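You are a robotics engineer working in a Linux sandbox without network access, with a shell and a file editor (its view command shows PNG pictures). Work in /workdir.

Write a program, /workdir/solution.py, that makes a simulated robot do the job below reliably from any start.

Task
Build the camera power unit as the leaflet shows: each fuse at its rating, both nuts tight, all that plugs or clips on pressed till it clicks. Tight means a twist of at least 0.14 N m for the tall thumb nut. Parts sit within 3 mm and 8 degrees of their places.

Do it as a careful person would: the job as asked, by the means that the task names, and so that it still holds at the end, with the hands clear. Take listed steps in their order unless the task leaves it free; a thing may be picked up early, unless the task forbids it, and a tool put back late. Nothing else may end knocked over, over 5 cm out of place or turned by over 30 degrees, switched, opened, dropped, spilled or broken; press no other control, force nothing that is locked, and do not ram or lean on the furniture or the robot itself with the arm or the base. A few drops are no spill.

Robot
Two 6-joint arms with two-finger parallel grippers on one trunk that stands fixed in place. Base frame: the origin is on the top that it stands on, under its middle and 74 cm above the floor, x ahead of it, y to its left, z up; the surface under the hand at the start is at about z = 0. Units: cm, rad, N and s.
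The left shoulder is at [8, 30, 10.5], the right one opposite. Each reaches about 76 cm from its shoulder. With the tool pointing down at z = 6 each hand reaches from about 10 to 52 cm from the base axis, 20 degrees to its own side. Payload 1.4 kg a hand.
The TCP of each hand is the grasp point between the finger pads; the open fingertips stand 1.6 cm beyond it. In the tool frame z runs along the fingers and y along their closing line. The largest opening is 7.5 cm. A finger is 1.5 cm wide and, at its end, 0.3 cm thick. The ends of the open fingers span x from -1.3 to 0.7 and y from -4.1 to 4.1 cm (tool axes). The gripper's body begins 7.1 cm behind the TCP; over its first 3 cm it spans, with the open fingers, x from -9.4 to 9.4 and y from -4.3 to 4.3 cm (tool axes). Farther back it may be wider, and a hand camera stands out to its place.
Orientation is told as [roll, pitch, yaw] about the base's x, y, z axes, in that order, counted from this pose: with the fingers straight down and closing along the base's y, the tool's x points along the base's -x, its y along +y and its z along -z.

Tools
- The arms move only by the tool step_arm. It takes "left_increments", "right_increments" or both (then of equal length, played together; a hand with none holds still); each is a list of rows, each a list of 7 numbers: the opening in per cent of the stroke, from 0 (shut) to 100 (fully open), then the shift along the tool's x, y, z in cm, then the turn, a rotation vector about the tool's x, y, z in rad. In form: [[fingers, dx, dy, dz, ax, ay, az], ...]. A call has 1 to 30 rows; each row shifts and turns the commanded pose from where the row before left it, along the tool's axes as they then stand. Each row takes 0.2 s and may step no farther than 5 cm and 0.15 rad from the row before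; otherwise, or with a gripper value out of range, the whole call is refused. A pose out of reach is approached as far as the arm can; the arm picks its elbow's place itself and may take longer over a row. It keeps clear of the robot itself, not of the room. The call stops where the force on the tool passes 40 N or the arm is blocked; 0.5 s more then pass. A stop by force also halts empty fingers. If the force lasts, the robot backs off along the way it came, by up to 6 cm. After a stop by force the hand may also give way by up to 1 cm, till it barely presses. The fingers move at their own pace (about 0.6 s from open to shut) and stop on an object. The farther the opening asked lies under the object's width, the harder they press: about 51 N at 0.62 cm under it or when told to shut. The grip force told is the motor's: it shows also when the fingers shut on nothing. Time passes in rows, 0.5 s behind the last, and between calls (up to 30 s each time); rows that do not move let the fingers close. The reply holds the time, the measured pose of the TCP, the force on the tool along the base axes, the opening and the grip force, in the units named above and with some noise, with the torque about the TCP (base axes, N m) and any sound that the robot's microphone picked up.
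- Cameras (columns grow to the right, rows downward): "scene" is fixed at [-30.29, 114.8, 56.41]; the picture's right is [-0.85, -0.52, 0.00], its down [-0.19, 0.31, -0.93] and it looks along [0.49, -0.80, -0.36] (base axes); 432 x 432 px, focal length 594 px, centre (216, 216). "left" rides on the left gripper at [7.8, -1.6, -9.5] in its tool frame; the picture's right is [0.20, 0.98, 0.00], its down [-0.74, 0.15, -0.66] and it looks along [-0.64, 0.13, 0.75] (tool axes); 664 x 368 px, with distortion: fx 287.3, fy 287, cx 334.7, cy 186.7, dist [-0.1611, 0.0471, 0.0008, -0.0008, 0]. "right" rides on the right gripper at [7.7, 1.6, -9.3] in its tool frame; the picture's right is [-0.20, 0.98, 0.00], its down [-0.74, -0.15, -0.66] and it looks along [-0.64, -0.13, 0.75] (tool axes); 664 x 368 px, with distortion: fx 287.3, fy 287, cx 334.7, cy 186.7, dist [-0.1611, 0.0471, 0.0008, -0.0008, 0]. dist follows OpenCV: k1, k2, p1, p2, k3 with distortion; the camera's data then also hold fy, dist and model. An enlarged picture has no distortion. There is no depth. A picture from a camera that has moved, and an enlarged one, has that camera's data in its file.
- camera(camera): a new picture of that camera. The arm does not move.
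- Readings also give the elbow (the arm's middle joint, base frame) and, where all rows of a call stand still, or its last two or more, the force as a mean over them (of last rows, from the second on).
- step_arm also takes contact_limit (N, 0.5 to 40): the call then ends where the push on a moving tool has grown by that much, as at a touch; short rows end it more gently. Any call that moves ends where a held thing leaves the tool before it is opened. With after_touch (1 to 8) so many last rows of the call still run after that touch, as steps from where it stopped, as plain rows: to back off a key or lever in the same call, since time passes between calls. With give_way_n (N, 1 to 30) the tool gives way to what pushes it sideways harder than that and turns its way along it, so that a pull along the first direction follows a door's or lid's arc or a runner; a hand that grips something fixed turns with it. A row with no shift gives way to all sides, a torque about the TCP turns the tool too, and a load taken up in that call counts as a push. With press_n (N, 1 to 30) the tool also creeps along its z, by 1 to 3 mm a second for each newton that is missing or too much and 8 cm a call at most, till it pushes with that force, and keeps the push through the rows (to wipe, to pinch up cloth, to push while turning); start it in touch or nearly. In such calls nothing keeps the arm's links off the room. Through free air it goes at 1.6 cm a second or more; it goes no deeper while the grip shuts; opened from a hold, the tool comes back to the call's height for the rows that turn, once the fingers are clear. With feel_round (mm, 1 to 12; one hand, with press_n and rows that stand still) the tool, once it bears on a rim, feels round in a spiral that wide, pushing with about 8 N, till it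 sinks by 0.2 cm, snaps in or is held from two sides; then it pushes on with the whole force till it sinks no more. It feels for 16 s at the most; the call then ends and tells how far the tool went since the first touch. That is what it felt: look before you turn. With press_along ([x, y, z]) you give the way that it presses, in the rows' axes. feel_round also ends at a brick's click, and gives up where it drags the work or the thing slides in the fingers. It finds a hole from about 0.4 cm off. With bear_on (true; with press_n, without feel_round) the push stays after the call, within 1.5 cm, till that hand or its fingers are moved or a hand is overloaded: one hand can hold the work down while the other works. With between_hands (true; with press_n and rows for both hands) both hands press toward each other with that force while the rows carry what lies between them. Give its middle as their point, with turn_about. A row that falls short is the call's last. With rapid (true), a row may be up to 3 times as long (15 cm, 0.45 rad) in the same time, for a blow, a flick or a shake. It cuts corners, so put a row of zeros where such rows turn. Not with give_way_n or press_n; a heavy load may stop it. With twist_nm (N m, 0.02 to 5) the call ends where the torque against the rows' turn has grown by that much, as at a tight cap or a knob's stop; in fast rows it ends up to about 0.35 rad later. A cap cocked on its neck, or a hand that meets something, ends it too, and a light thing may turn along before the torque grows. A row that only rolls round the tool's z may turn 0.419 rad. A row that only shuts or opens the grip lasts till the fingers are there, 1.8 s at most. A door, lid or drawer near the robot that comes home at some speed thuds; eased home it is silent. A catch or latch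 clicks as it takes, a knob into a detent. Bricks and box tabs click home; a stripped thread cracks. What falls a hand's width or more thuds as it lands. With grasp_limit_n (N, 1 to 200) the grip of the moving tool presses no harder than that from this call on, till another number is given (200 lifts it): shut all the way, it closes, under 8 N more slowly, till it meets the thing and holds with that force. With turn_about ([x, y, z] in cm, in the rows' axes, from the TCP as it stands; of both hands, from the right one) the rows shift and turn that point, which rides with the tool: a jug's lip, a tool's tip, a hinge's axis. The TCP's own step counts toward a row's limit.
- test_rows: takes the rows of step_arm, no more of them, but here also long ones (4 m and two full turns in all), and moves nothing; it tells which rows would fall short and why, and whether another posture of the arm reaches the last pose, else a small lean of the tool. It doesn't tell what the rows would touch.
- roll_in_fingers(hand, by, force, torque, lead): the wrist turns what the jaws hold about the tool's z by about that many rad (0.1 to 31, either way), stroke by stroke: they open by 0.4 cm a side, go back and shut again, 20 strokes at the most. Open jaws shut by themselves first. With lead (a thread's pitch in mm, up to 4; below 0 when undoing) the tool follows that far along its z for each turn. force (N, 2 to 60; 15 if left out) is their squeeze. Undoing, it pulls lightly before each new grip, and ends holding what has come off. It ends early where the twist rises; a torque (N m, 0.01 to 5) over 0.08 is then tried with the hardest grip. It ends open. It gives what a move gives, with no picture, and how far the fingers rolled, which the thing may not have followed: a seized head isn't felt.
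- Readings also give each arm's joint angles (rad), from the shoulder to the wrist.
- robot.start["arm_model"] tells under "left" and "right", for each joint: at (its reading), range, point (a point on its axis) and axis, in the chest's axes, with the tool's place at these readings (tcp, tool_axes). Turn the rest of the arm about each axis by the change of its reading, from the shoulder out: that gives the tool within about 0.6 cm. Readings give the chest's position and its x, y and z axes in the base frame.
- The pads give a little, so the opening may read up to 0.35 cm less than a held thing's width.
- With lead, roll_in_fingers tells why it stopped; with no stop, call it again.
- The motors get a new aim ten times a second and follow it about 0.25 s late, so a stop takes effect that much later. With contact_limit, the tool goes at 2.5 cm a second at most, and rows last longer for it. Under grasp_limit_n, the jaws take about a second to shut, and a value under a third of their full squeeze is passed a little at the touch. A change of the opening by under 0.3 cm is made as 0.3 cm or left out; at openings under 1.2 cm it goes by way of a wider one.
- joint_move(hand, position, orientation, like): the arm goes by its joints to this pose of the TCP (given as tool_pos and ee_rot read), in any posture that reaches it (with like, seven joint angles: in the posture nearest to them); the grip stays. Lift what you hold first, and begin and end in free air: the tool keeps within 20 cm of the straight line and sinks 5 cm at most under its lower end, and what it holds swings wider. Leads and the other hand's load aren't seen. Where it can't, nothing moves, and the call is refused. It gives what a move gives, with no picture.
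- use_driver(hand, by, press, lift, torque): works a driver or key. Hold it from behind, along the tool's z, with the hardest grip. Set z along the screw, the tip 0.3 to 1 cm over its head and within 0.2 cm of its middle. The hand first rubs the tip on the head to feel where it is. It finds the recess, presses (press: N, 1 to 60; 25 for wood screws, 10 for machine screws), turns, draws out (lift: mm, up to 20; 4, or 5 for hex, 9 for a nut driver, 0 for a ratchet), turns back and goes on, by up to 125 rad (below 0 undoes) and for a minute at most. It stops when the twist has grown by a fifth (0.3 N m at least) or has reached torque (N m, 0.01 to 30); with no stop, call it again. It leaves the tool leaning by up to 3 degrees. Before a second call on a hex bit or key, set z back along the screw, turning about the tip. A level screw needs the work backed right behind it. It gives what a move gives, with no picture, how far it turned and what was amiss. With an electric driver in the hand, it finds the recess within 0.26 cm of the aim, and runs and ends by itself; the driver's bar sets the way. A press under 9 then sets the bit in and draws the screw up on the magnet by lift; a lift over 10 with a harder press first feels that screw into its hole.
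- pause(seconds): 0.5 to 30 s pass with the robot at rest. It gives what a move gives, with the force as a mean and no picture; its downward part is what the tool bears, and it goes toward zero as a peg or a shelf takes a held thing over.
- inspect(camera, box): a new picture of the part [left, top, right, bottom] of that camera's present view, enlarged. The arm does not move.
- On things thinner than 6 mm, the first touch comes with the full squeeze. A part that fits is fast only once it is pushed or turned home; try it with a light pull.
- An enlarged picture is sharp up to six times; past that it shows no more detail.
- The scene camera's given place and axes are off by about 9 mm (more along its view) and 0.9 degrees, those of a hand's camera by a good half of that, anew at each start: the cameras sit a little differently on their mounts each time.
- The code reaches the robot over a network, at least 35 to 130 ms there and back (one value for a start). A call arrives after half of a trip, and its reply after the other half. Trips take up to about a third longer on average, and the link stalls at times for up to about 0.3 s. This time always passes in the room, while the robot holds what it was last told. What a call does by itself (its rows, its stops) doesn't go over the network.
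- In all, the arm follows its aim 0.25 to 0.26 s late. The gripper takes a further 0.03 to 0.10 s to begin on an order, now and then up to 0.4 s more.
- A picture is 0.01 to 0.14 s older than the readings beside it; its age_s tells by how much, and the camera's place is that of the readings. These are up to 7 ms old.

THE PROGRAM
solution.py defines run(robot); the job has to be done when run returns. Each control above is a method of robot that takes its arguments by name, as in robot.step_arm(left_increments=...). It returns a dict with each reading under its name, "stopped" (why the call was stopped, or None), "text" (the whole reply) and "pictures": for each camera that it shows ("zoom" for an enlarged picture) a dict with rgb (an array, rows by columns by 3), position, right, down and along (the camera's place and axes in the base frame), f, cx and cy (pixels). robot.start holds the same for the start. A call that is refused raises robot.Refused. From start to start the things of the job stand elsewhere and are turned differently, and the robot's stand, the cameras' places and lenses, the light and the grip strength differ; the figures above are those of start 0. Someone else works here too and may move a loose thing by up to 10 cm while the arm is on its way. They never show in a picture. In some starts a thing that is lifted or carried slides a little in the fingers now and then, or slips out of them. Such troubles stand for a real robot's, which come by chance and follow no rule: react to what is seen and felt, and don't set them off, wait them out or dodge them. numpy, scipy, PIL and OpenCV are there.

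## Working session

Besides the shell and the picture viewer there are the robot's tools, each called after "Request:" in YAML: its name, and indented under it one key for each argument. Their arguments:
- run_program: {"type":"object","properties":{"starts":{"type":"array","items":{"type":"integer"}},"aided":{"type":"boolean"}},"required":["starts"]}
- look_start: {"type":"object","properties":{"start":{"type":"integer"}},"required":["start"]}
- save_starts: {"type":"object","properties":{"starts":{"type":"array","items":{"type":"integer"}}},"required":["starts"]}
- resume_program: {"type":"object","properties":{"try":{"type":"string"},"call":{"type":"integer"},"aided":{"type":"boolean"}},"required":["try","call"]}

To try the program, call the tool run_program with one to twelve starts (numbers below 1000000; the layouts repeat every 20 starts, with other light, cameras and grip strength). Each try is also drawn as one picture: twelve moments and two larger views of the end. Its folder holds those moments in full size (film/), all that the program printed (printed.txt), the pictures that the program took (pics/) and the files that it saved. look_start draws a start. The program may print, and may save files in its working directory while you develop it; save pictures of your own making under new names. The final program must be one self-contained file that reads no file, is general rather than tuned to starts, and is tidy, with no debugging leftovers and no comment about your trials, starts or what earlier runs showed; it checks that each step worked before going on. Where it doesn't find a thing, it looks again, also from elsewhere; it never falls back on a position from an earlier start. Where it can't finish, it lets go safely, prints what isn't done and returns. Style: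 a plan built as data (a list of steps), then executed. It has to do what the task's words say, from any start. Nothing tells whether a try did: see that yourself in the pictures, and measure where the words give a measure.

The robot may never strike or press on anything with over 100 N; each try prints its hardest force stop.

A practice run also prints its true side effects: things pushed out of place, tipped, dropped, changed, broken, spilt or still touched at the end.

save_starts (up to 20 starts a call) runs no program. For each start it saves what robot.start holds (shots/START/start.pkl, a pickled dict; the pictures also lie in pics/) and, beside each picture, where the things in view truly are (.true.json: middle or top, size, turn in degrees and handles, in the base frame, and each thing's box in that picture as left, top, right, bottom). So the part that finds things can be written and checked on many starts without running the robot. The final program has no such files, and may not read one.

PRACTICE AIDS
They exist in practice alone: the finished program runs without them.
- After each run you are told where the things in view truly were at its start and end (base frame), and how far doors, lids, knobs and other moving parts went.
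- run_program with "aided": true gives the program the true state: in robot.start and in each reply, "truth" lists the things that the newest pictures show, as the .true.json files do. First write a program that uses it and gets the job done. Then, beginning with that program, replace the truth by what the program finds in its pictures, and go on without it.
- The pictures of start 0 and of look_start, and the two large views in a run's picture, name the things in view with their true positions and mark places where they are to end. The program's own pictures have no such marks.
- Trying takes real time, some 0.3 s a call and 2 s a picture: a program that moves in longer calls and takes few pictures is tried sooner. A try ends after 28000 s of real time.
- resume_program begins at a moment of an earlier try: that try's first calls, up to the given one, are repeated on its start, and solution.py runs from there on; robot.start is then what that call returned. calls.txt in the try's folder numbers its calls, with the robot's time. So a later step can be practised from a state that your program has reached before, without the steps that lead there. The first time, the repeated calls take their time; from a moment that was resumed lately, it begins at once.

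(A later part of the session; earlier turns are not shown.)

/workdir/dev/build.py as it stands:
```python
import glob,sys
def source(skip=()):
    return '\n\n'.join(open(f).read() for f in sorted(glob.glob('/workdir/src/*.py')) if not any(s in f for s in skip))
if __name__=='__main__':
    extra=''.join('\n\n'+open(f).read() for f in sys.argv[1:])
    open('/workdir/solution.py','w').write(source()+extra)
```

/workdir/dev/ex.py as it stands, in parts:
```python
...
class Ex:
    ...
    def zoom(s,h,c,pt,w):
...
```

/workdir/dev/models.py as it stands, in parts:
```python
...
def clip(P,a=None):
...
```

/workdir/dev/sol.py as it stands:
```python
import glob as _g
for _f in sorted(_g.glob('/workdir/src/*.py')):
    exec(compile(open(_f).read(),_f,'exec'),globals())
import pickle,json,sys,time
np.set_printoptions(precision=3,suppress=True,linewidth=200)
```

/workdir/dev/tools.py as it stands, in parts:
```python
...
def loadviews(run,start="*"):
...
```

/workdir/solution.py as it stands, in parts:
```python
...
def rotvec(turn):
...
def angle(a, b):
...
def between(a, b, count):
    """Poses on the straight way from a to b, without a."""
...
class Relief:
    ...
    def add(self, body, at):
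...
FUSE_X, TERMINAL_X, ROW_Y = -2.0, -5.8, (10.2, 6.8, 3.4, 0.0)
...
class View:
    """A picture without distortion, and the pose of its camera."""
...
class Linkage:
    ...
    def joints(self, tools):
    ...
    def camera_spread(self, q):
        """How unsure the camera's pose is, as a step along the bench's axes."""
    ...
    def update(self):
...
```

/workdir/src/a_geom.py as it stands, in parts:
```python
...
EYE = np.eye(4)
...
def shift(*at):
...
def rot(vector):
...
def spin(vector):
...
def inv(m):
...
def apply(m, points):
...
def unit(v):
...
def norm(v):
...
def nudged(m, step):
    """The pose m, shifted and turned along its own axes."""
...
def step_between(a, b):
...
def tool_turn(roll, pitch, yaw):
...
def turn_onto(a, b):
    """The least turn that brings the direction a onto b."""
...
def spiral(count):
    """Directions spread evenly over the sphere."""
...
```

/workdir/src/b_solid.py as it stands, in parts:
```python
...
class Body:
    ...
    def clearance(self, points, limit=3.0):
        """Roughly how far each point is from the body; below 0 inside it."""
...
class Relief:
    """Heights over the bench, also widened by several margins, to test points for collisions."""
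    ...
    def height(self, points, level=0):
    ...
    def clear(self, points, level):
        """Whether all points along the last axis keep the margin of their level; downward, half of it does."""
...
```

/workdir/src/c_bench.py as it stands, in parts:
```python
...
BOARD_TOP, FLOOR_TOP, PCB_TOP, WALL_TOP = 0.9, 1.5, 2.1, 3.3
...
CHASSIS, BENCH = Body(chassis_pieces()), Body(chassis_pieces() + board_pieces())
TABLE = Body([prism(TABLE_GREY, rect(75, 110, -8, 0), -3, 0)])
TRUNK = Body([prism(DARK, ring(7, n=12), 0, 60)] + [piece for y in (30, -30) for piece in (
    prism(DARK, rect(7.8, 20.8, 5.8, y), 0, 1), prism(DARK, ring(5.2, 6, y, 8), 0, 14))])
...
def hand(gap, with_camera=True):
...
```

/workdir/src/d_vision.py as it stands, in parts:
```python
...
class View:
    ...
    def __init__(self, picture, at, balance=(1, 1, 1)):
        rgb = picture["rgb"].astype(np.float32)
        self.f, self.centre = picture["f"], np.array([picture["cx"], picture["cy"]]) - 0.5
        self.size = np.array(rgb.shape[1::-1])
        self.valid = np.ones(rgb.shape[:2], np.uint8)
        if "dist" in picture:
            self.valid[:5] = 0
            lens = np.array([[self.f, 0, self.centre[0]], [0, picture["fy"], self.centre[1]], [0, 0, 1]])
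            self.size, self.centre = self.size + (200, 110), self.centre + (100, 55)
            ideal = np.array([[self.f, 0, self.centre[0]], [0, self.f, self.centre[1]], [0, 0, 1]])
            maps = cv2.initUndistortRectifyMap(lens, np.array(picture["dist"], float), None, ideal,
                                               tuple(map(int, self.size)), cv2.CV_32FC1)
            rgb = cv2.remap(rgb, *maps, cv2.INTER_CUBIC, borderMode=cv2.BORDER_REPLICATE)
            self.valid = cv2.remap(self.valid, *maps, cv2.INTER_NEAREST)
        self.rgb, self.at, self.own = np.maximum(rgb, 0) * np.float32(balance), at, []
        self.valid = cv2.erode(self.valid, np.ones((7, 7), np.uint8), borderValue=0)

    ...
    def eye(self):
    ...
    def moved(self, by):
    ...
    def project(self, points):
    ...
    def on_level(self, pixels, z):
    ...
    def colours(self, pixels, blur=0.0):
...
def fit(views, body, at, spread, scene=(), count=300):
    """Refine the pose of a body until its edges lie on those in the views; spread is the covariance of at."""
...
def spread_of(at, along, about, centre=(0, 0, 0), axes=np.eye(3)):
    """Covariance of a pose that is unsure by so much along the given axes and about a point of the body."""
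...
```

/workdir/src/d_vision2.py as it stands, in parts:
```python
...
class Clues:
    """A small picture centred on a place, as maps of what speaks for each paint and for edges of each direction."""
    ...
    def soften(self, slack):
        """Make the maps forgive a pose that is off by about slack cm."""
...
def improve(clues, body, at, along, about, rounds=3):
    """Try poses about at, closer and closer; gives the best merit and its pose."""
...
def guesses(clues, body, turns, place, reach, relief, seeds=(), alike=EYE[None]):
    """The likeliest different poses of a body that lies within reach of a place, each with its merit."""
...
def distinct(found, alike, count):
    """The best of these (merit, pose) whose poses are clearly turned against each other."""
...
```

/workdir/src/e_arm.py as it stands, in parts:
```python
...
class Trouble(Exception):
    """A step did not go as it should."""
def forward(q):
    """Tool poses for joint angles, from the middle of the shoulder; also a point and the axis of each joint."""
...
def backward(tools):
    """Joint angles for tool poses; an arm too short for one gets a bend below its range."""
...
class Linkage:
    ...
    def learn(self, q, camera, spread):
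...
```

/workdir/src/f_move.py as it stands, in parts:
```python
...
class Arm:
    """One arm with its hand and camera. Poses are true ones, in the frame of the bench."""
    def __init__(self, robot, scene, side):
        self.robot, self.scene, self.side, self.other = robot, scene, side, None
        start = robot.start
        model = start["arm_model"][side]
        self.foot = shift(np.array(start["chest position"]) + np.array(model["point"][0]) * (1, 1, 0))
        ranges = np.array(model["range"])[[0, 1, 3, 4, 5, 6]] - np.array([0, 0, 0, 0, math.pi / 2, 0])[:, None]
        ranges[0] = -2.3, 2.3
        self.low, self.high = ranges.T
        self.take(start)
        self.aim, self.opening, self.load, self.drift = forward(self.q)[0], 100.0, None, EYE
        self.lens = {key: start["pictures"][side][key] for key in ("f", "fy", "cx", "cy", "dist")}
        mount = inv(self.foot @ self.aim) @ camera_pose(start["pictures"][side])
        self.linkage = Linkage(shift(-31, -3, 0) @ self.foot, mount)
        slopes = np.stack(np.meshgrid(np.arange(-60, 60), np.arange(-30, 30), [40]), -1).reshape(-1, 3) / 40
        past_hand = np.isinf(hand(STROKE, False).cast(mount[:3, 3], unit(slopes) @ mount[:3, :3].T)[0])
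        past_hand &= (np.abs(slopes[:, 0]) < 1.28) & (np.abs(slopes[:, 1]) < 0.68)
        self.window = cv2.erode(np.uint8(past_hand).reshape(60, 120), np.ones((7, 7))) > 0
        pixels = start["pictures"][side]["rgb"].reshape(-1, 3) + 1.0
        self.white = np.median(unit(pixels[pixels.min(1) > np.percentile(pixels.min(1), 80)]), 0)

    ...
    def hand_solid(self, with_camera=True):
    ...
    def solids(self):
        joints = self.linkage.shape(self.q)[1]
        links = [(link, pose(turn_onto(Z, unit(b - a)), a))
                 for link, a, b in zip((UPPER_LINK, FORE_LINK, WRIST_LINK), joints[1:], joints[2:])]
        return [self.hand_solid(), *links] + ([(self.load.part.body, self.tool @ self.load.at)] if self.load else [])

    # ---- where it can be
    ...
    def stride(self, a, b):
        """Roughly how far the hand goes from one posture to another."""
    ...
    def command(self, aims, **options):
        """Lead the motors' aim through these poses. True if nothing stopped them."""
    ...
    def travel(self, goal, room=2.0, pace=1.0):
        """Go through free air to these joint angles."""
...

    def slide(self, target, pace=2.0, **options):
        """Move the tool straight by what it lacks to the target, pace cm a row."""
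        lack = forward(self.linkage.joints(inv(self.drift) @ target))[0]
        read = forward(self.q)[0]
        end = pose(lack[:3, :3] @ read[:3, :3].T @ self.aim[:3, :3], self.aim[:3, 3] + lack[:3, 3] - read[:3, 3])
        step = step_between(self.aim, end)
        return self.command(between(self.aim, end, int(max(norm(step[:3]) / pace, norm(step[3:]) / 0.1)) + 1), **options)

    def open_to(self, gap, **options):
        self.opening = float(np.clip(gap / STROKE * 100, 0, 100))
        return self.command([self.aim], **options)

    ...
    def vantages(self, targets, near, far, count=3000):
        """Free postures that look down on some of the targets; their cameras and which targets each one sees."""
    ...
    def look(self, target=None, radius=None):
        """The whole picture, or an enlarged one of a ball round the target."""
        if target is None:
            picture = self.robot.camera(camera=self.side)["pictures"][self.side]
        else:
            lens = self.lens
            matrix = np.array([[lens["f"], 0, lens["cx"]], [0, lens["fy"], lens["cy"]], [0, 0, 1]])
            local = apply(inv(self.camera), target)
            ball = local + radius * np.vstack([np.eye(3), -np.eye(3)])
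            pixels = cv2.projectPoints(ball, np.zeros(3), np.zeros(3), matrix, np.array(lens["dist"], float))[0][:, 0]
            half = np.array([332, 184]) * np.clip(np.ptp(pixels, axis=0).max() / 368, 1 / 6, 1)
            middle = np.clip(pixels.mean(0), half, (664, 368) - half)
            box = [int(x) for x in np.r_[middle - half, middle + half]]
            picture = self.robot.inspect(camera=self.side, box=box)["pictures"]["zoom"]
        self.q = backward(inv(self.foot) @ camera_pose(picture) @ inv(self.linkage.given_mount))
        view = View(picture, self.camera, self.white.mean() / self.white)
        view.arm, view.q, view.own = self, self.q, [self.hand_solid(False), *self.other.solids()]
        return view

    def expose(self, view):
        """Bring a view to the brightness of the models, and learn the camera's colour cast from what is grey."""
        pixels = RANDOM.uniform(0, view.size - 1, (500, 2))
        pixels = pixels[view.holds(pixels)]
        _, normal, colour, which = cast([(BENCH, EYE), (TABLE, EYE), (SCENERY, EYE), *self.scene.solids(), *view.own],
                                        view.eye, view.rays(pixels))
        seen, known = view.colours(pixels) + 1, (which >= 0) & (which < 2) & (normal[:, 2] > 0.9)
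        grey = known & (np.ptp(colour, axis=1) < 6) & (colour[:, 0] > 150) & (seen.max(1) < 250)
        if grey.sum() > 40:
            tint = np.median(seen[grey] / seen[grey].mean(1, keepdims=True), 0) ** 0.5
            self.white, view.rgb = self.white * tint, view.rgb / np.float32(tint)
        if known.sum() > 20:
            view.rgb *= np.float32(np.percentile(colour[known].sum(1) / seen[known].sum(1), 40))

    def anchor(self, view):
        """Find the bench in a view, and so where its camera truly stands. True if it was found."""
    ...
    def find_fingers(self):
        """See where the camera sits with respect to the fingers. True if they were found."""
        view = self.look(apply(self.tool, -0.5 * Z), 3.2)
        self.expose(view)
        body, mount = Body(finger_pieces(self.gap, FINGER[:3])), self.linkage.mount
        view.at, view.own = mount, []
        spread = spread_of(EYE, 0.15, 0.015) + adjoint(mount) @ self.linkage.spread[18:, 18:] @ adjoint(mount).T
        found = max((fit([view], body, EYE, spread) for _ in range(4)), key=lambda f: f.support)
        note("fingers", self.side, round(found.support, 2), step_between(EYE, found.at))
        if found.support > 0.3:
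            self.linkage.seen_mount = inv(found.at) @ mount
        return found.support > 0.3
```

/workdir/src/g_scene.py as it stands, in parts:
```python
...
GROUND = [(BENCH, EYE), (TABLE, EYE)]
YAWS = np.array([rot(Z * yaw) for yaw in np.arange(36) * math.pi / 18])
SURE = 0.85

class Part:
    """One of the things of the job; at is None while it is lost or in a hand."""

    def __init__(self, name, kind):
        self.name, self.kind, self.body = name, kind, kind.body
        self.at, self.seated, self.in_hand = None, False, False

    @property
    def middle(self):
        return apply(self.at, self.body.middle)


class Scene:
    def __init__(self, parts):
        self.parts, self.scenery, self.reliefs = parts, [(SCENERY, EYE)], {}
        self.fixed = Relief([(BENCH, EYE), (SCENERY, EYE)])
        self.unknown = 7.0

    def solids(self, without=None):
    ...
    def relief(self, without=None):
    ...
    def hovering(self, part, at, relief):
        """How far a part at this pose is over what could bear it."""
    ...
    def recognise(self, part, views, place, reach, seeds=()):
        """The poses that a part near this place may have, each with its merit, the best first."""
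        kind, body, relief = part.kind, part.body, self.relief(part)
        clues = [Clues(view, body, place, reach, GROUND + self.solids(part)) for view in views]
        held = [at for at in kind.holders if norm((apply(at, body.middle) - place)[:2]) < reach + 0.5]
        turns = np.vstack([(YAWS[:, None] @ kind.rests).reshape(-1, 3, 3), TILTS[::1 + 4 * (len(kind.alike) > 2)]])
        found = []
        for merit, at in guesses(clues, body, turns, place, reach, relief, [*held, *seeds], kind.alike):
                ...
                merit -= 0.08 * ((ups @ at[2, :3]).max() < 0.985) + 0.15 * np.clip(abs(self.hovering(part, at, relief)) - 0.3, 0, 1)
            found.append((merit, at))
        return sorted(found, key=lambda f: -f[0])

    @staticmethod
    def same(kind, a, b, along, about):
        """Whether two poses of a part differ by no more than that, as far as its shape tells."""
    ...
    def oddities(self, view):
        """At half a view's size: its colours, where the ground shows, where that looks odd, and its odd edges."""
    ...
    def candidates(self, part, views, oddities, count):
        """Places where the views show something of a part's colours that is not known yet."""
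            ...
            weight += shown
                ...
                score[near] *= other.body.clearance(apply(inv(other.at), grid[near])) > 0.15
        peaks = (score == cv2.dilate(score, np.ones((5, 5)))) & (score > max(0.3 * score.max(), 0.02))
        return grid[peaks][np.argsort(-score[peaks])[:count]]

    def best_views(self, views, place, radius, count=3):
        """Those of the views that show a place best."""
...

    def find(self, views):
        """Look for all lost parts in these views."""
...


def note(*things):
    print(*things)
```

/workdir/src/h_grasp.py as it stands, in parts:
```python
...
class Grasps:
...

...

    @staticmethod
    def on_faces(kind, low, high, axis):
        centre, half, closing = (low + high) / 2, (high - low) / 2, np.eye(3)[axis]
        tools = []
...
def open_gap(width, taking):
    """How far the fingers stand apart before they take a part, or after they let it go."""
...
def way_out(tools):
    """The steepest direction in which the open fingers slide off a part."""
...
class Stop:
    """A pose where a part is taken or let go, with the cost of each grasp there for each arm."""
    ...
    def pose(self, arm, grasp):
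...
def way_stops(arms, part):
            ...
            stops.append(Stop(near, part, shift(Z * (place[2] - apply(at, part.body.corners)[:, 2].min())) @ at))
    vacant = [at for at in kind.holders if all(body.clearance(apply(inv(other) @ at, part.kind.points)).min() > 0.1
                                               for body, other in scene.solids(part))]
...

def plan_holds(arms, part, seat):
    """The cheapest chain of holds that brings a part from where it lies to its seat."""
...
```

```bash
cd /workdir && python3 - <<'E'
p='/workdir/src/g_scene.py';s=open(p).read()
def rep(a,b):
    global s
    assert a in s,a
    s=s.replace(a,b)
rep('''        self.at, self.seated, self.in_hand = None, False, False
''','''        self.at, self.sure, self.seated, self.in_hand = None, False, False, False
''')
rep('''    """One of the things of the job; at is None while it is lost or in a hand."""''','''    """One of the things of the job; at is None while it is lost or in a hand, and sure once it was seen from close by."""''')
rep('''        self.unknown = 7.0
''','''        self.unknown, self.views, self.mistaken = 7.0, [], []
''')
rep('''            found.append((merit, at))
        return sorted(found, key=lambda f: -f[0])
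''','''            found.append((merit - 0.6 * self.other_colour(part, at, views), at))
        return sorted(found, key=lambda f: -f[0])

    @staticmethod
    def other_colour(part, at, views):
        """Whether a fuse at this pose has the colour of another rating."""
        if part.kind not in FUSES.values():
            return False
        points = apply(at, spiral(30) * (0.1, 0.6, 0.3) + 0.6 * Z)
        seen = np.median(np.vstack([view.colours(view.project(points)) for view in views]), 0)
        return part.kind is not max(FUSES.values(), key=lambda kind: unit(kind.body.pieces[0].colour) @ seen)
''')
rep('''        peaks = (score == cv2.dilate(score, np.ones((5, 5)))) & (score > max(0.3 * score.max(), 0.02))
        return grid[peaks][np.argsort(-score[peaks])[:count]]
''','''        for kind, place in self.mistaken:
            score[np.linalg.norm((grid - place)[..., :2], axis=2) < 0.6 * body.radius] *= kind is not part.kind
        peaks = (score == cv2.dilate(score, np.ones((5, 5)))) & (score > max(0.2 * score.max(), 0.02))
        return grid[peaks][np.argsort(-score[peaks])[:count]]

    def vacant_holders(self, part):
        return [at for at in part.kind.holders
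                if all(body.clearance(apply(inv(other) @ at, part.kind.points)).min() > 0 for body, other in self.solids(part))]
''')
a=s.index("    def find(self, views):");b=s.index("def note(")
s=s[:a]+'''    def suspects(self, part, count):
        """The poses that the views of the survey suggest for a lost part, each with its merit, the best first."""
        for view in self.views:
            view.oddities = view.oddities or self.oddities(view)
        places = list(self.candidates(part, self.views, [view.oddities for view in self.views], count))
        places += [apply(at, part.body.middle) for at in self.vacant_holders(part) if at[0, 0] > 0
                   and not any(kind is part.kind and norm(place - apply(at, part.body.middle)) < 0.6 for kind, place in self.mistaken)]
        found = []
        for place in places:
            views = self.best_views(self.views, place, part.body.radius, 2)
            if views and max([merit for merit, _ in found], default=0) < CLEAR:
                found.append(self.recognise(part, views, place, 0.6 + 0.35 * part.body.radius)[0])
                note("  suspect", part.name, place, len(views), round(found[-1][0], 2))
        return sorted(found, key=lambda f: -f[0])


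'''+s[b:]
rep("SURE = 0.85","LIKELY, SURE, CLEAR = 0.7, 0.95, 1.15")
open(p,'w').write(s)
p='/workdir/src/h_grasp.py';s=open(p).read()
a=s.index("    vacant = [at for at in kind.holders");b=s.index("def plan_holds")
s=s[:a]+'''    return stops + [Stop(arms, part, at, sunk=True, risk=0.8) for at in scene.vacant_holders(part)]


'''+s[b:]
open(p,'w').write(s)
p='/workdir/src/d_vision.py';s=open(p).read()
rep("self.rgb, self.at, self.own = np.maximum(rgb, 0) * np.float32(balance), at, []","self.rgb, self.at, self.own, self.oddities = np.maximum(rgb, 0) * np.float32(balance), at, [], None")
open(p,'w').write(s)
E
cat > src/i_look.py <<'E'
# ======================================================================== getting to know the scene


def all_parts():
    """The things of the job, those first that are the hardest to mistake."""
    kinds = [("fuse guard", GUARD), ("battery", BATTERY), ("relay", RELAY), *[("terminal block", TERMINAL)] * 4,
             *[("thumb nut", NUT)] * 2, ("supply module", MODULE), ("tamper contact", TAMPER), ("buzzer", BUZZER),
             *[(f"{amps} A fuse", FUSES[amps]) for amps in (3, 10, 5)], ("battery clip", CLIP), ("2 A fuse", FUSES[2])]
    return [Part(name, kind) for name, kind in kinds]


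class Lookout:
    """The two arms as the eyes of the job."""

    def __init__(self, robot):
        self.robot, self.scene = robot, Scene(all_parts())
        self.arms = left, right = Arm(robot, self.scene, "left"), Arm(robot, self.scene, "right")
        left.other, right.other = right, left

    def get_bearings(self):
        for arm in self.arms:
            self.find_chassis(arm)
        for arm in self.arms:
            self.make_room(arm)
            for view in self.tour(arm, np.array([(-4, 3, PCB_TOP), (3, -3, PCB_TOP)]), 3, 3):
                self.scene.views.append(view)
            if not any(arm.find_fingers() for _ in range(3)):
                raise Trouble(f"the {arm.side} fingers were not seen")
        base = nudged(self.arms[0].linkage.foot, self.arms[0].linkage.errors[:6]) @ inv(self.arms[0].foot)
        self.scene.scenery.append((TRUNK, base))
        self.scene.fixed.add(TRUNK, base)
        self.scene.reliefs.clear()

    def find_chassis(self, arm):
        """From postures that are safe wherever it stands."""
        inward = -np.sign(arm.foot[1, 3])
        turns = np.array([rot((x, y, z)) for x in (-0.1, 0, 0.1) for y in (-0.1, 0, 0.1) for z in (-0.15, 0, 0.15)])
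        for x, y, yaw in ((23, 16, 0.7), (20, 15, 0.4), (26, 17, 1.0), (19, 18, 0.8)):
            goal = backward(inv(arm.foot) @ pose(tool_turn(0, -0.1, inward * yaw), (x, -inward * y, 17)))
            if not arm.command(forward(np.linspace(backward(arm.aim), goal, 12)[1:])[0]):
                continue
            view = arm.look()
            arm.expose(view)
            guess = guesses([Clues(view, CHASSIS, CHASSIS.middle, 11, [])], CHASSIS, turns, CHASSIS.middle, 11, Relief([]))[0][1]
            off = view.on_level(view.project(apply(guess, CHASSIS.middle)), CHASSIS.middle[2]) - CHASSIS.middle
            arm.expose(view.moved(shift(-off)))
            sight = turn_onto(Z, unit(view.eye))
            starts = [EYE, EYE, EYE, *[shift(-off) @ guess] * 2]
            found = max((fit([view], BENCH, at, spread_of(at, (0.45, 0.45, 1.3), 0.05, CHASSIS.middle, sight), [(TABLE, EYE)], 500)
                         for at in starts), key=lambda f: f.support)
            note("chassis", arm.side, off, round(found.support, 2), step_between(EYE, found.at))
            if found.support > 0.27:
                arm.linkage.foot = shift(-off) @ arm.linkage.foot
                arm.linkage.learn(view.q, view.moved(inv(found.at)).at, found.spread)
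                return
        raise Trouble("the chassis was not found")

    @staticmethod
    def make_room(arm):
        """Park the other arm, high up and swung outward."""
        other = arm.other
        parked = np.array([0.45 * np.sign(other.foot[1, 3]), -0.25, 1.25, 1.35, 0, 0])
        if other.stride(other.q, parked) > 3:
            other.travel(parked)

    @staticmethod
    def tour(arm, targets, times, most, near=20, far=29):
        """Views from a few postures, in which each target shows so many times."""
        q, cameras, shown = arm.vantages(targets, near, far)
        wanted, fresh = np.full(len(targets), float(times)), np.ones(len(q))
        for _ in range(most):
            gain = shown @ wanted ** 2 / len(targets) * fresh
            if len(q) == 0 or gain.max() < 0.01:
                return
            best = np.argmax(gain / (150 + arm.stride(q, arm.q)))
            fresh *= np.clip(np.linalg.norm(cameras[:, :3, 3] - cameras[best, :3, 3], axis=1) / 12, 0, 1)
            try:
                arm.travel(q[best])
            except Trouble:
                continue
            view = arm.look()
            if arm.anchor(view) or len(arm.linkage.sightings) > 3:
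                wanted = np.maximum(wanted - shown[best], 0)
                yield view

    def survey(self, arms):
        """Take pictures of all the room that parts may lie in."""
        for arm in arms:
            outward = np.sign(arm.foot[1, 3])
            targets = np.array([(x, outward * y, 0.0) for x in range(-24, 19, 3) for y in range(0, 46, 3)])
            targets[:, 2] = self.scene.fixed.height(targets)
            self.make_room(arm)
            views = list(self.tour(arm, targets[self.scene.fixed.height(targets, 5) < 4], 2, 8))
            self.scene.views = [view for view in self.scene.views if view.arm is not arm] + views

    def take_stock(self):
        self.survey(self.arms[::-1])
        for part in self.scene.parts:
            merit, at = (self.scene.suspects(part, 3) or [(0, None)])[0]
            part.at = at if merit > LIKELY else None
            note("stock", part.name, round(merit, 2), None if at is None else apply(at, part.body.middle))
        self.scene.unknown = 0.0 if all(part.at is not None for part in self.scene.parts if part.body.radius > 3) else 0.0

    def arm_near(self, place):
        return min(self.arms, key=lambda arm: norm(arm.linkage.foot[:3, 3] - place))

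    def close_ups(self, place, radius, arm=None):
        """Enlarged views of a place, each from another side."""
        arm = arm or self.arm_near(place)
        self.make_room(arm)
        top = place + Z * max(self.scene.relief().height(place) - place[2], 0)
        q, cameras, shown = arm.vantages(top[None], 12 + radius, 19 + radius, 5000)
        q, sides = q[shown[:, 0]], unit(cameras[shown[:, 0], :3, 3] - place)
        novelty = 1 - 0.5 * np.abs(sides[:, 2] - 0.8)
        for _ in range(min(len(q), 6)):
            best = np.argmax(novelty / (100 + arm.stride(q, arm.q)))
            novelty *= np.clip(np.linalg.norm(sides - sides[best], axis=1), 0, 1)
            try:
                arm.travel(q[best])
            except Trouble:
                continue
            arm.anchor(arm.look())
            yield arm.zoom(place, radius)

    def examine(self, part, guess):
        """Look from close by whether a part lies about there, and how. True if it does."""
        scene, body = self.scene, part.body
        part.at, place, reach = guess, apply(guess, body.middle), 0.4 + 0.25 * body.radius
        views, ranking = [], []
        for view in itertools.islice(self.close_ups(place, body.radius + reach), 3):
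            views.append(view)
            found = scene.recognise(part, [view], place, reach, [guess])
            rivals = [at for _, at in distinct(found[:3] + ranking[:3], part.kind.alike, 4)]
            rivals += [rivals[0] @ spin(Z * math.pi)] * (len(part.kind.alike) == 1)
            ranking = distinct([scene.weigh(part, at, views) for at in rivals], part.kind.alike, 4)
            lead = ranking[0][0] - ranking[1][0] if len(ranking) > 1 else 1
            note("examine", part.name, [round(m, 2) for m, _ in found[:3]], [round(m, 2) for m, _ in ranking])
            keep(view, part, ranking[0][1], "examine")
            if ranking[0][0] < 0.6 * SURE and len(views) > 1 or ranking[0][0] > SURE and lead * len(views) > 0.12:
                break
        part.sure = bool(ranking) and ranking[0][0] > 0.9 * SURE
        part.at = scene.settled(part, ranking[0][1], views[-1].eye) if part.sure else None
        if not part.sure:
            scene.mistaken.append((part.kind, place))
        return part.sure

    def locate(self, part):
        """Make sure where and how a part lies; if it is lost, look for it again and again."""
        if part.sure or part.at is not None and self.examine(part, part.at):
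            return
        for arms in ([], [self.arms[part.kind in (RELAY, BUZZER, TAMPER, GUARD, BATTERY, CLIP)]], self.arms, self.arms):
            self.survey(arms)
            if len(arms) > 1:
                self.scene.mistaken.clear()
            if any(merit > 0.7 * LIKELY and self.examine(part, at) for merit, at in self.scene.suspects(part, 5)[:2 + len(arms)]):
                return
        raise Trouble(f"the {part.name} was not found")
E
python3 - <<'E'
p='/workdir/src/g_scene.py';s=open(p).read()
s=s.replace('''    @staticmethod
    def other_colour(''','''    def weigh(self, part, at, views):
        """The mean merit of a pose, bettered in each view on its own, and the pose as the last view has it."""
        merits, around = [], GROUND + self.solids(part)
        for view in views:
            clues = Clues(view, part.body, apply(at, part.body.middle), 0.5, around)
            clues.soften(0.06 + 0.02 * part.body.radius)
            merit, rough = improve([clues], part.body, at, 0.12, 0.04)
            found = fit([view], part.body, rough, spread_of(rough, 0.1, 0.04, part.body.middle), around)
            merits.append(0.5 * merit + 1.6 * found.support)
        return np.mean(merits) - 0.6 * self.other_colour(part, at, views), found.at

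    def settled(self, part, at, eye):
        """A pose as seen from an eye, put right where the part evidently stands in a holder or lies flat."""
        kind, middle = part.kind, apply(at, part.body.middle)
        if len(kind.alike) > 2:
            level = np.cross(at[:3, 2], Z) if abs(at[2, 2]) < 0.98 else X
            at = at @ spin(Z * math.atan2(level @ at[:3, 1], level @ at[:3, 0]))
        ups = (kind.alike[:, None, :3, :3] @ kind.rests[:, 2, :, None]).reshape(-1, 3)
        up = at[:3, :3] @ ups[np.argmax(ups @ at[2, :3])]
        if up[2] > 0.997:
            at = shift(middle) @ pose(turn_onto(up, Z)) @ shift(-middle) @ at
        over = [at[2, 3] - holder[2, 3] for holder in kind.holders if self.same(kind, at, holder, 0.6, 0.3)]
        over = over[0] if over else self.hovering(part, at, self.relief(part))
        sight = (eye - middle) / max(eye[2] - middle[2], 1)
        return shift(-over * sight) @ at if abs(over) < 0.45 else at

    @staticmethod
    def other_colour(''')
s+='''

def keep(view, part, at, tag):
    KEPT.append((view, part, at, tag))


KEPT = []
'''
open(p,'w').write(s)
p='/workdir/src/f_move.py';s=open(p).read()
s=s.replace('''    def expose(self, view):''','''    def zoom(self, target, radius):
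        """An enlarged view, as bright as the last whole one was made."""
        view = self.look(target, radius)
        view.rgb *= self.gain
        return view

    def expose(self, view):''')
s=s.replace('''            view.rgb *= np.float32(np.percentile(colour[known].sum(1) / seen[known].sum(1), 40))''','''            gain = np.float32(np.percentile(colour[known].sum(1) / seen[known].sum(1), 40))
            self.gain, view.rgb = gain, view.rgb * gain''')
s=s.replace("self.aim, self.opening, self.load, self.drift = forward(self.q)[0], 100.0, None, EYE","self.aim, self.opening, self.load, self.drift, self.gain = forward(self.q)[0], 100.0, None, EYE, 1.0")
open(p,'w').write(s)
E
grep -n "expose" src/*.py | head -20
```

```text
src/f_move.py:206:    def expose(self, view):
src/f_move.py:223:        self.expose(view)
src/f_move.py:238:        self.expose(view)
src/i_look.py:43:            arm.expose(view)
src/i_look.py:46:            arm.expose(view.moved(shift(-off)))
```

```bash
cd /workdir && python3 - <<'E'
p='/workdir/src/f_move.py';s=open(p).read()
def rep(a,b):
    global s
    assert a in s,a
    s=s.replace(a,b)
a=s.index("    def zoom(self, target, radius):");b=s.index("    def expose(self, view):")
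s=s[:a]+s[b:]
rep("View(picture, self.camera, self.white.mean() / self.white)","View(picture, self.camera, self.gain * self.white.mean() / self.white)")
rep("*self.other.solids()]\n        return view","*self.other.solids()]\n        self.expose(view)\n        return view")
rep("self.gain, view.rgb = gain, view.rgb * gain","self.gain, view.rgb = self.gain * math.sqrt(gain), view.rgb * gain")
rep("*self.scene.solids(), *view.own],","*self.scene.solids(), *view.own, *self.carried()],")
rep('''        return [self.hand_solid(), *links] + ([(self.load.part.body, self.tool @ self.load.at)] if self.load else [])
''','''        return [self.hand_solid(), *links, *self.carried()]

    def carried(self):
        return [(self.load.part.body, self.tool @ self.load.at)] if self.load else []
''')
rep('''        self.expose(view)
        spread = self.linkage.camera_spread(view.q) * 4
        tries = [fit([view], BENCH, EYE, spread * share, [(TABLE, EYE), *self.scene.solids()], 500) for share in (1, 0.3)]
''','''        spread, around = self.linkage.camera_spread(view.q) * 4, [(TABLE, EYE), *self.scene.solids(), *self.carried()]
        tries = [fit([view], BENCH, EYE, spread * share, around, 500) for share in (1, 0.3)]
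''')
rep('''        self.expose(view)
        body, mount''','''        body, mount''')
a=s.index("    def slide(self");b=s.index("    def open_to(")
s=s[:a]+'''    def slide(self, target, pace=1.5, **options):
        """Move the tool straight by what it lacks to the target, pace cm a row."""
        lack = forward(self.linkage.joints(inv(self.drift) @ target))[0]
        read = forward(self.q)[0]
        end = pose(lack[:3, :3] @ read[:3, :3].T @ self.aim[:3, :3], self.aim[:3, 3] + lack[:3, 3] - read[:3, 3])
        step = step_between(self.aim, end)
        return self.command(between(self.aim, end, int(max(norm(step[:3]) / pace, norm(step[3:]) / 0.1)) + 1), **options)

    def ease_to(self, target, within=0.05, tries=4, **options):
        """Slide until the readings show the tool at the target. True if it got near."""
        for _ in range(tries):
            lack = step_between(self.tool, target)
            if norm(lack[:3]) < within and norm(lack[3:]) < within / 3 or not self.slide(target, **options):
                break
        return norm(step_between(self.tool, target)[:3]) < within + 0.15

    def rise(self, by, **options):
        """Lift the tool off whatever it bears on."""
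        target = shift(by * way_out(self.tool)) @ self.tool
        self.slide(target, **options)
        if norm(step_between(self.tool, target)[:3]) > 0.3:
            self.aim = forward(self.q)[0]
            self.slide(target, **options)

    def press(self, force, seconds=1.0, **options):
        """Push straight down with so many newtons; gives the reply."""
        rows = [[self.opening, 0, 0, 0, 0, 0, 0]] * int(seconds / 0.2)
        down = [float(x) for x in -self.tool[2, :3]]
        reply = self.take(self.robot.step_arm(**{self.side + "_increments": rows}, press_n=force, press_along=down, **options))
        self.aim = forward(self.q)[0]
        note("press", force, options, reply["stopped"], reply[self.side + "_ft_force"], said(reply))
        return reply

'''+s[b:]
open(p,'w').write(s)
p='/workdir/src/i_look.py';s=open(p).read()
rep("yield arm.zoom(place, radius)","yield arm.look(place, radius)")
rep("            view = arm.look()\n            arm.expose(view)\n","            view = arm.look()\n")
rep("        self.scene.unknown = 0.0 if all(part.at is not None for part in self.scene.parts if part.body.radius > 3) else 0.0","        self.scene.unknown = 0.0")
open(p,'w').write(s)
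p='/workdir/src/g_scene.py';s=open(p).read()
s+='''

def said(reply):
    return " | ".join(line for line in reply["text"].split("\\n") if not line.startswith(("left_", "right_", "time_s", "chest")))
'''
open(p,'w').write(s)
E
cat > src/j_hands.py <<'E'
# ======================================================================== handling the parts


class Worker(Lookout):
    def bring(self, part, seat):
        """Take a part, by as many holds as it needs, and put it into its seat."""
        for _ in range(8):
            self.locate(part)
            holds = plan_holds(self.arms, part, seat)
            try:
                self.take(holds[0])
                if holds[0].sunk is None:
                    self.hand_over(*holds)
                    holds = holds[1:]
                self.put(holds[0])
                if len(holds) == 1:
                    return
            except Trouble as trouble:
                print(f"{part.name}: {trouble}")
                self.recover(part)
        raise Trouble(f"the {part.name} could not be brought to its place")

    def recover(self, part):
        raise Trouble("no recovery")

    def sight(self, arm, part, at, along, about, radius=None):
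        """Fit a part that is expected at a pose in a new enlarged view."""
        view = arm.look(apply(at, part.body.middle), radius or part.body.radius + 2 * np.max(along) + 0.2)
        view.own = [own for own in view.own if own[0] is not part.body]
        around, spread = GROUND + self.scene.solids(part), spread_of(at, along, about, part.body.middle)
        found = max((fit([view], part.body, at, spread * share, around) for share in (1, 1, 0.25)), key=lambda f: f.support)
        note("sight", part.name, round(found.support, 2), found.count, apply(found.at, part.body.middle) - apply(at, part.body.middle),
             rotvec(found.at[:3, :3] @ at[:3, :3].T))
        keep(view, part, found.at, "sight")
        return view, found

    def take(self, hold):
        arm, part, grip = hold.arm, hold.part, inv(hold.at)
        self.make_room(arm)
        arm.open_to(open_gap(hold.width, True))
        tool = hold.start @ grip
        arm.travel(arm.linkage.joints(shift(HOVER * way_out(tool)) @ tool))
        arm.anchor(arm.look())
        view, found = self.sight(arm, part, hold.start, 0.2, (0.03, 0.03, 0.06))
        if found.support < 0.25:
            part.sure = False
            raise Trouble("it does not lie where it was seen")
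        part.at = self.scene.settled(part, found.at, view.eye, False)
        arm.drift = shift(apply(part.at, part.body.middle) - apply(found.at, part.body.middle)) @ arm.drift
        tool = part.at @ grip
        arm.slide(shift(0.7 * way_out(tool)) @ tool)
        arm.ease_to(tool, 0.06, 3, pace=0.7)
        note("at part", step_between(tool, arm.tool), arm.reply[arm.side + "_ft_force"])
        hold.at = inv(arm.tool) @ part.at
        arm.open_to(0, grasp_limit_n=part.kind.squeeze)
        note("gripped", arm.gap, hold.width, arm.reply[arm.side + "_gripper_force"])
        if abs(arm.gap - hold.width + 0.1) > 0.4:
            part.sure = False
            raise Trouble("the grip missed it")
        hold.at = shift(-apply(hold.at, apply(grip, (0, 0, 0)))[1] * Y) @ hold.at
        held = any(self.scene.same(part.kind, part.at, at, 0.4, 0.3) for at in part.kind.holders)
        arm.load, part.at, part.in_hand, part.sure = hold, None, True, False
        if held:
            arm.slide(shift(1.3 * Z) @ arm.tool, 0.7)
        arm.rise(HOVER - 1.0 * held)
        self.check_hold(arm, 0.15, 0.1)

    def check_hold(self, arm, along, about):
        """See how the load sits in the fingers; gives the view."""
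        hold, part = arm.load, arm.load.part
        at = arm.tool @ hold.at
        view = arm.look(apply(at, part.body.middle), part.body.radius + 0.8)
        spread = spread_of(at, (along, 0.05, along), (0.02, about, 0.02), apply(inv(hold.at), 0.8 * Z), arm.tool[:3, :3])
        around = GROUND + self.scene.solids()
        found = max((fit([view], part.body, at, spread * share, around) for share in (1, 1, 0.25)), key=lambda f: f.support)
        seen = inv(view.at @ inv(arm.linkage.mount)) @ found.at
        note("in hand", part.name, round(found.support, 2), found.count, apply(seen, part.body.middle) - apply(hold.at, part.body.middle),
             rotvec(seen[:3, :3] @ hold.at[:3, :3].T), "gap", arm.gap)
        keep(view, part, found.at, "hand")
        if found.support > 0.2:
            hold.at = seen
        return view

    def line_up(self, arm, goal, height):
        """Bring the load to this height over a pose, by what the camera shows of both."""
        hold = arm.load
        for level in (height + 0.5, height, height):
            arm.ease_to(shift(level * Z) @ goal @ inv(hold.at), 0.04 if level == height else 0.15, 3)
            view = self.check_hold(arm, 0.04, 0.02)
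            spread = spread_of(EYE, 0.08, 0.004, goal[:3, 3])
            found = fit([view], BENCH, EYE, spread, [(TABLE, EYE), *self.scene.solids(), *arm.carried()])
            if found.support > 0.2:
                arm.drift = inv(found.at) @ arm.drift
            miss = (arm.tool @ hold.at)[:3, 3] - goal[:3, 3]
            note("line up", round(found.support, 2), found.count, apply(found.at, goal[:3, 3]) - goal[:3, 3], "miss", miss,
                 rotvec((arm.tool @ hold.at)[:3, :3] @ goal[:3, :3].T))
            if level == height and norm(miss[:2]) < 0.05:
                break

    def put(self, hold):
        arm, part, kind = hold.arm, hold.part, hold.part.kind
        self.make_room(arm)
        arm.travel(arm.linkage.joints(shift(max(HOVER, hold.sunk * kind.entry + 1) * Z) @ hold.goal @ inv(hold.at)))
        arm.anchor(arm.look())
        if hold.sunk:
            self.line_up(arm, hold.goal, kind.entry + 0.2)
            self.insert(arm)
        else:
            self.check_hold(arm, 0.06, 0.04)
            arm.slide(shift(0.6 * Z) @ hold.goal @ inv(hold.at))
            arm.ease_to(shift(-0.03 * Z) @ hold.goal @ inv(hold.at), 0.06, 2, pace=0.5)
        self.let_go(arm)
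        view, found = self.sight(arm, part, part.at, 0.15, 0.05)
        part.sure = found.support > 0.25
        if part.sure:
            part.at = found.at if hold.sunk else self.scene.settled(part, found.at, view.eye)
        note("left at", step_between(hold.goal, found.at))

    def insert(self, arm):
        hold = arm.load
        for force in (6, 15, 28):
            arm.press(force, 1.6)
            note("  height", step_between(hold.goal, arm.tool @ hold.at))

    def let_go(self, arm):
        hold = arm.load
        hold.part.at, hold.part.in_hand, arm.load = arm.tool @ hold.at, False, None
        arm.open_to(open_gap(hold.width, False))
        arm.rise(HOVER)

    def hand_over(self, give, take):
        giver, taker, part = give.arm, take.arm, give.part
        giver.travel(giver.linkage.joints(give.goal @ inv(give.at)))
        self.check_hold(giver, 0.06, 0.04)
        taker.open_to(open_gap(take.width, True))
        taker.travel(taker.linkage.joints(giver.tool @ give.at @ inv(take.at) @ shift(-3.5 * Z)), room=0.5)
        view, found = self.sight(taker, part, giver.tool @ give.at, 0.3, 0.03)
        if found.support < 0.2:
            raise Trouble("the other hand did not see it")
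        tool = found.at @ inv(take.at)
        taker.slide(tool @ shift(-2.5 * Z))
        taker.ease_to(tool, 0.08, 3, pace=1.0)
        take.at = inv(taker.tool) @ found.at
        taker.open_to(0, grasp_limit_n=part.kind.squeeze)
        note("handed", taker.gap, take.width)
        if abs(taker.gap - take.width + 0.1) > 0.4:
            raise Trouble("the other hand missed it")
        giver.load, taker.load = None, take
        giver.open_to(open_gap(give.width, True))
        giver.slide(giver.tool @ shift(-5 * Z))
        self.check_hold(taker, 0.15, 0.05)
E
python3 - <<'E'
p='/workdir/src/g_scene.py';s=open(p).read()
s=s.replace("def settled(self, part, at, eye):","def settled(self, part, at, eye, respin=True):").replace("        if len(kind.alike) > 2:\n            level","        if len(kind.alike) > 2 and respin:\n            level")
open(p,'w').write(s)
E
cat > dev/t_run.py <<'E'
import pickle,time,traceback
np.set_printoptions(precision=3,suppress=True,linewidth=200)
T0=time.time();ROBOT=[]
def note(*things):
    t=max(a.reply['time_s'] for a in ROBOT[0].arms) if ROBOT else 0
    print(f'[{t:5.0f} {time.time()-T0:5.0f}]',*things)
def pack(v,tag):
    d={k:x for k,x in v.__dict__.items() if k not in('arm','own','found','rgb','valid','oddities')}
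    d.update(side=v.arm.side,tag=tag,rgb=np.clip(v.rgb*0.8,0,255).astype('u1'),valid=np.packbits(v.valid),gap=getattr(v,'gap',v.arm.gap),hand=v.own[0][1] if v.own else None)
    return d
def keep(view,part,at,tag):
    d=pack(view,tag);d.update(name=part.name,part_at=at,time=max(a.reply['time_s'] for a in ROBOT[0].arms));KEPT.append(d)
def dump(w):
    pickle.dump(dict(V=KEPT,survey=[pack(v,'survey') for v in w.scene.views],parts=[(p.name,p.at) for p in w.scene.parts],
        link={a.side:a.linkage.__dict__ for a in w.arms}),open('views.pkl','wb'))
E
cat > dev/t1.py <<'E'
def run(robot):
    w=Worker(robot);ROBOT.append(w)
    try:
        w.get_bearings();w.take_stock()
        P={p.name:p for p in w.scene.parts[::-1]}
        for name,seat in (('relay',(-5.5,-3.8,2.9)),('tamper contact',(5,-4,2.4)),('3 A fuse',(-2,6.8,3.3)),('terminal block',(-5.8,10.2,3.0))):
            try: w.bring(P[name],shift(seat))
            except Trouble as e:
                print('FAILED',name,e)
                if any(a.load for a in w.arms): break
    except Exception: traceback.print_exc(file=__import__('sys').stdout)
    finally: dump(w)
E
python3 dev/build.py dev/t_run.py dev/t1.py && python3 -c "
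import ast;ast.parse(open('solution.py').read())"; python3 -m pyflakes solution.py 2>&1 | head
cat > dev/t_plan.py <<'E'
from tools import *
V,D=loadviews(12,7)
start=pickle.load(open('/workdir/shots/7/start.pkl','rb'))
class Rb: pass
rb=Rb();rb.start=start
w=Worker(rb);sc=w.scene;sc.unknown=0
for a in w.arms:
    d=D['link'][a.side];a.linkage.foot=d['foot'];a.linkage.errors=d['errors'];a.linkage.spread=d['spread']
sc.fixed.add(TRUNK,shift(-36.5,-3,0))
names={'supply module':'supply module','standby block battery':'battery','purple blade fuse':'3 A fuse','red blade fuse':'10 A fuse','grey blade fuse':'2 A fuse','orange blade fuse':'5 A fuse','plug-in relay':'relay','round buzzer':'buzzer','tall thumb nut':'thumb nut'}
for (n,c),t in D['truth'].items():
    p=[p for p in sc.parts if p.name==names.get(n,n) and p.at is None]
    if not p: continue
    p=p[0];turn=rot(Z*math.radians(t['yaw']+90))
    if t['tilt']>45: turn=turn@(rot(X*math.pi/2) if n=='plug-in relay' else rot(Y*math.radians(t['tilt'] if 'nut' in n else 90)))
    at=pose(turn,np.array(c)-(36.5,3,0))@shift(-p.body.middle)
    p.at=shift(Z*(t['foot_top_z'][0]-apply(at,p.body.corners)[:,2].min()))@at
SE={'supply module':[(4.6,5.7,1.5)],'thumb nut':[(5.8,10.8,1.7),(5.8,.6,1.7)],'relay':[(-5.5,-3.8,2.9)],'buzzer':[(-1.4,-3.8,2.9)],'tamper contact':[(5,-4,2.4)],
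 **{f'{a} A fuse':[(-2,y,3.3)] for a,y in zip((2,3,5,10),ROW_Y)},'fuse guard':[(-2,5.1,2.1)],'terminal block':[(-5.8,y,3) for y in ROW_Y],'battery':[(0,-9.4,1.5)],'battery clip':[(0,-9.4,6.68)]}
for n,seats in SE.items():
    for p,seat in zip([p for p in sc.parts if p.name==n],seats):
        t=time.time()
        try:
            H=plan_holds(w.arms,p,shift(seat))
            for h in H:
                a,b=h.start@inv(h.at),h.goal@inv(h.at)
                print('    ',h.arm.side,'tilt',round(math.degrees(angle(a[:3,2],-Z))),round(math.degrees(angle(b[:3,2],-Z))),'cam up',round(a[2,0],1),round(b[2,0],1),'w',h.width,'to',h.goal[:3,3],h.sunk,'tcp',inv(h.at)[:3,3])
        except Trouble as e: print(n,e)
        print('   t',round(time.time()-t,1));p.at=shift(seat)
E
cd dev && python3 t_plan.py
```

```text
python3.13: No module named pyflakes
plan supply module (np.float64(1.9), ['left'])
     left tilt 15 15 cam up -0.3 -0.3 w 5.09 to [4.6 5.7 1.5] True tcp [0.    0.147 2.147]
   t 1.5
plan thumb nut (np.float64(2.55), ['left'])
     left tilt 0 0 cam up 0.0 0.0 w 2.166 to [ 5.8 10.8  1.7] True tcp [ 0.    -0.052  4.132]
   t 2.2
plan thumb nut (np.float64(6.0), ['left', 'left'])
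     left tilt 35 45 cam up -0.6 0.7 w 2.166 to [ 6.5 17.   0.9] True tcp [0.    1.113 3.905]
     left tilt 0 0 cam up -0.0 -0.0 w 2.166 to [5.8 0.6 1.7] True tcp [ 0.    -0.052  4.423]
   t 10.6
plan relay (np.float64(4.6), ['left', 'left'])
     left tilt 37 37 cam up -0.6 -0.6 w 2.75 to [-25.217  -4.702   1.071] False tcp [0.    1.4   3.609]
     left tilt 37 52 cam up 0.6 -0.8 w 2.75 to [-5.5 -3.8  2.9] True tcp [0.    1.744 2.814]
   t 12.3
plan buzzer (np.float64(2.9), ['right'])
     right tilt 30 60 cam up 0.5 -0.9 w 2.1 to [-1.4 -3.8  2.9] True tcp [0.    1.231 1.103]
   t 2.1
plan tamper contact (np.float64(4.95), ['right', 'right'])
     right tilt 0 0 cam up 0.0 0.0 w 2.8 to [ -6.608 -23.226   1.516] False tcp [-1.263  0.     0.75 ]
     right tilt 45 45 cam up 0.7 -0.7 w 2.8 to [ 5.  -4.   2.4] True tcp [-1.674  0.     1.481]
   t 4.6
plan 2 A fuse (np.float64(9.43), ['left', 'left', 'right'])
     left tilt 7 7 cam up 0.1 0.1 w 1.87 to [-16.758   3.14    0.277] False tcp [ 1.516  0.    -0.038]
     left tilt 15 15 cam up -0.3 -0.3 w 1.87 to [-24.     -3.72    0.277] False tcp [-1.605  0.     0.19 ]
     right tilt 45 45 cam up -0.7 0.7 w 1.87 to [-2.  10.2  3.3] True tcp [-1.424  0.     1.428]
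   t 3.3
plan 3 A fuse (np.float64(6.08), ['left', 'left'])
     left tilt 0 0 cam up -0.0 -0.0 w 1.87 to [-2.758 21.14   1.197] False tcp [1.51  0.    0.403]
     left tilt 38 52 cam up 0.6 -0.8 w 1.87 to [-2.   6.8  3.3] True tcp [1.478 0.    1.467]
   t 3.3
plan 5 A fuse (np.float64(1.89), ['left'])
     left tilt 7 7 cam up -0.1 -0.1 w 0.52 to [-2.   3.4  3.3] True tcp [ 0.    -0.159  1.825]
   t 2.0
plan 10 A fuse (np.float64(9.64), ['left', 'right', 'left'])
     left tilt 15 15 cam up -0.3 -0.3 w 1.87 to [-24.     -3.72    0.277] False tcp [-1.605  0.     0.19 ]
     right tilt 45 45 cam up -0.7 0.7 w 1.87 to [-0.5   18.5    1.635] True tcp [1.528 0.    1.532]
     left tilt 8 8 cam up -0.1 -0.1 w 0.52 to [-2.   0.   3.3] True tcp [0.    0.179 1.978]
   t 3.3
plan fuse guard False
     right tilt 15 42 cam up 0.3 0.5 w 2.87 to [-14.76   -4.253  16.882] None tcp [ 0.243 -3.171  1.435]
     left tilt 63 0 cam up -0.3 0.0 w 1.47 to [-2.   5.1  2.1] True tcp [0.    0.    2.159]
   t 5.2
plan terminal block (np.float64(2.93), ['left'])
     left tilt 30 60 cam up 0.5 -0.9 w 1.64 to [-5.8 10.2  3. ] True tcp [-1.755  0.     1.375]
   t 2.0
plan terminal block (np.float64(2.59), ['left'])
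     left tilt 30 60 cam up 0.5 -0.9 w 1.64 to [-5.8  6.8  3. ] True tcp [-1.444  0.     1.584]
   t 0.2
plan terminal block (np.float64(2.62), ['left'])
     left tilt 30 60 cam up 0.5 -0.9 w 1.64 to [-5.8  3.4  3. ] True tcp [-1.134  0.     1.792]
   t 0.2
plan terminal block (np.float64(2.99), ['left'])
     left tilt 45 45 cam up -0.7 0.7 w 1.64 to [-5.8  0.   3. ] True tcp [-1.212  0.     1.962]
   t 0.2
plan battery (np.float64(1.6), ['right'])
     right tilt 15 15 cam up -0.3 -0.3 w 4.265 to [ 0.  -9.4  1.5] True tcp [-0.468  0.     3.712]
   t 1.3
plan battery clip (np.float64(3.89), ['right', 'right'])
     right tilt 8 8 cam up -0.1 -0.1 w 5.13 to [-16.031 -13.678   1.2  ] False tcp [-0.678  0.    -0.777]
     right tilt 30 60 cam up 0.5 -0.9 w 5.13 to [ 0.   -9.4   6.68] True tcp [ 0.683  0.    -0.294]
   t 4.0
```

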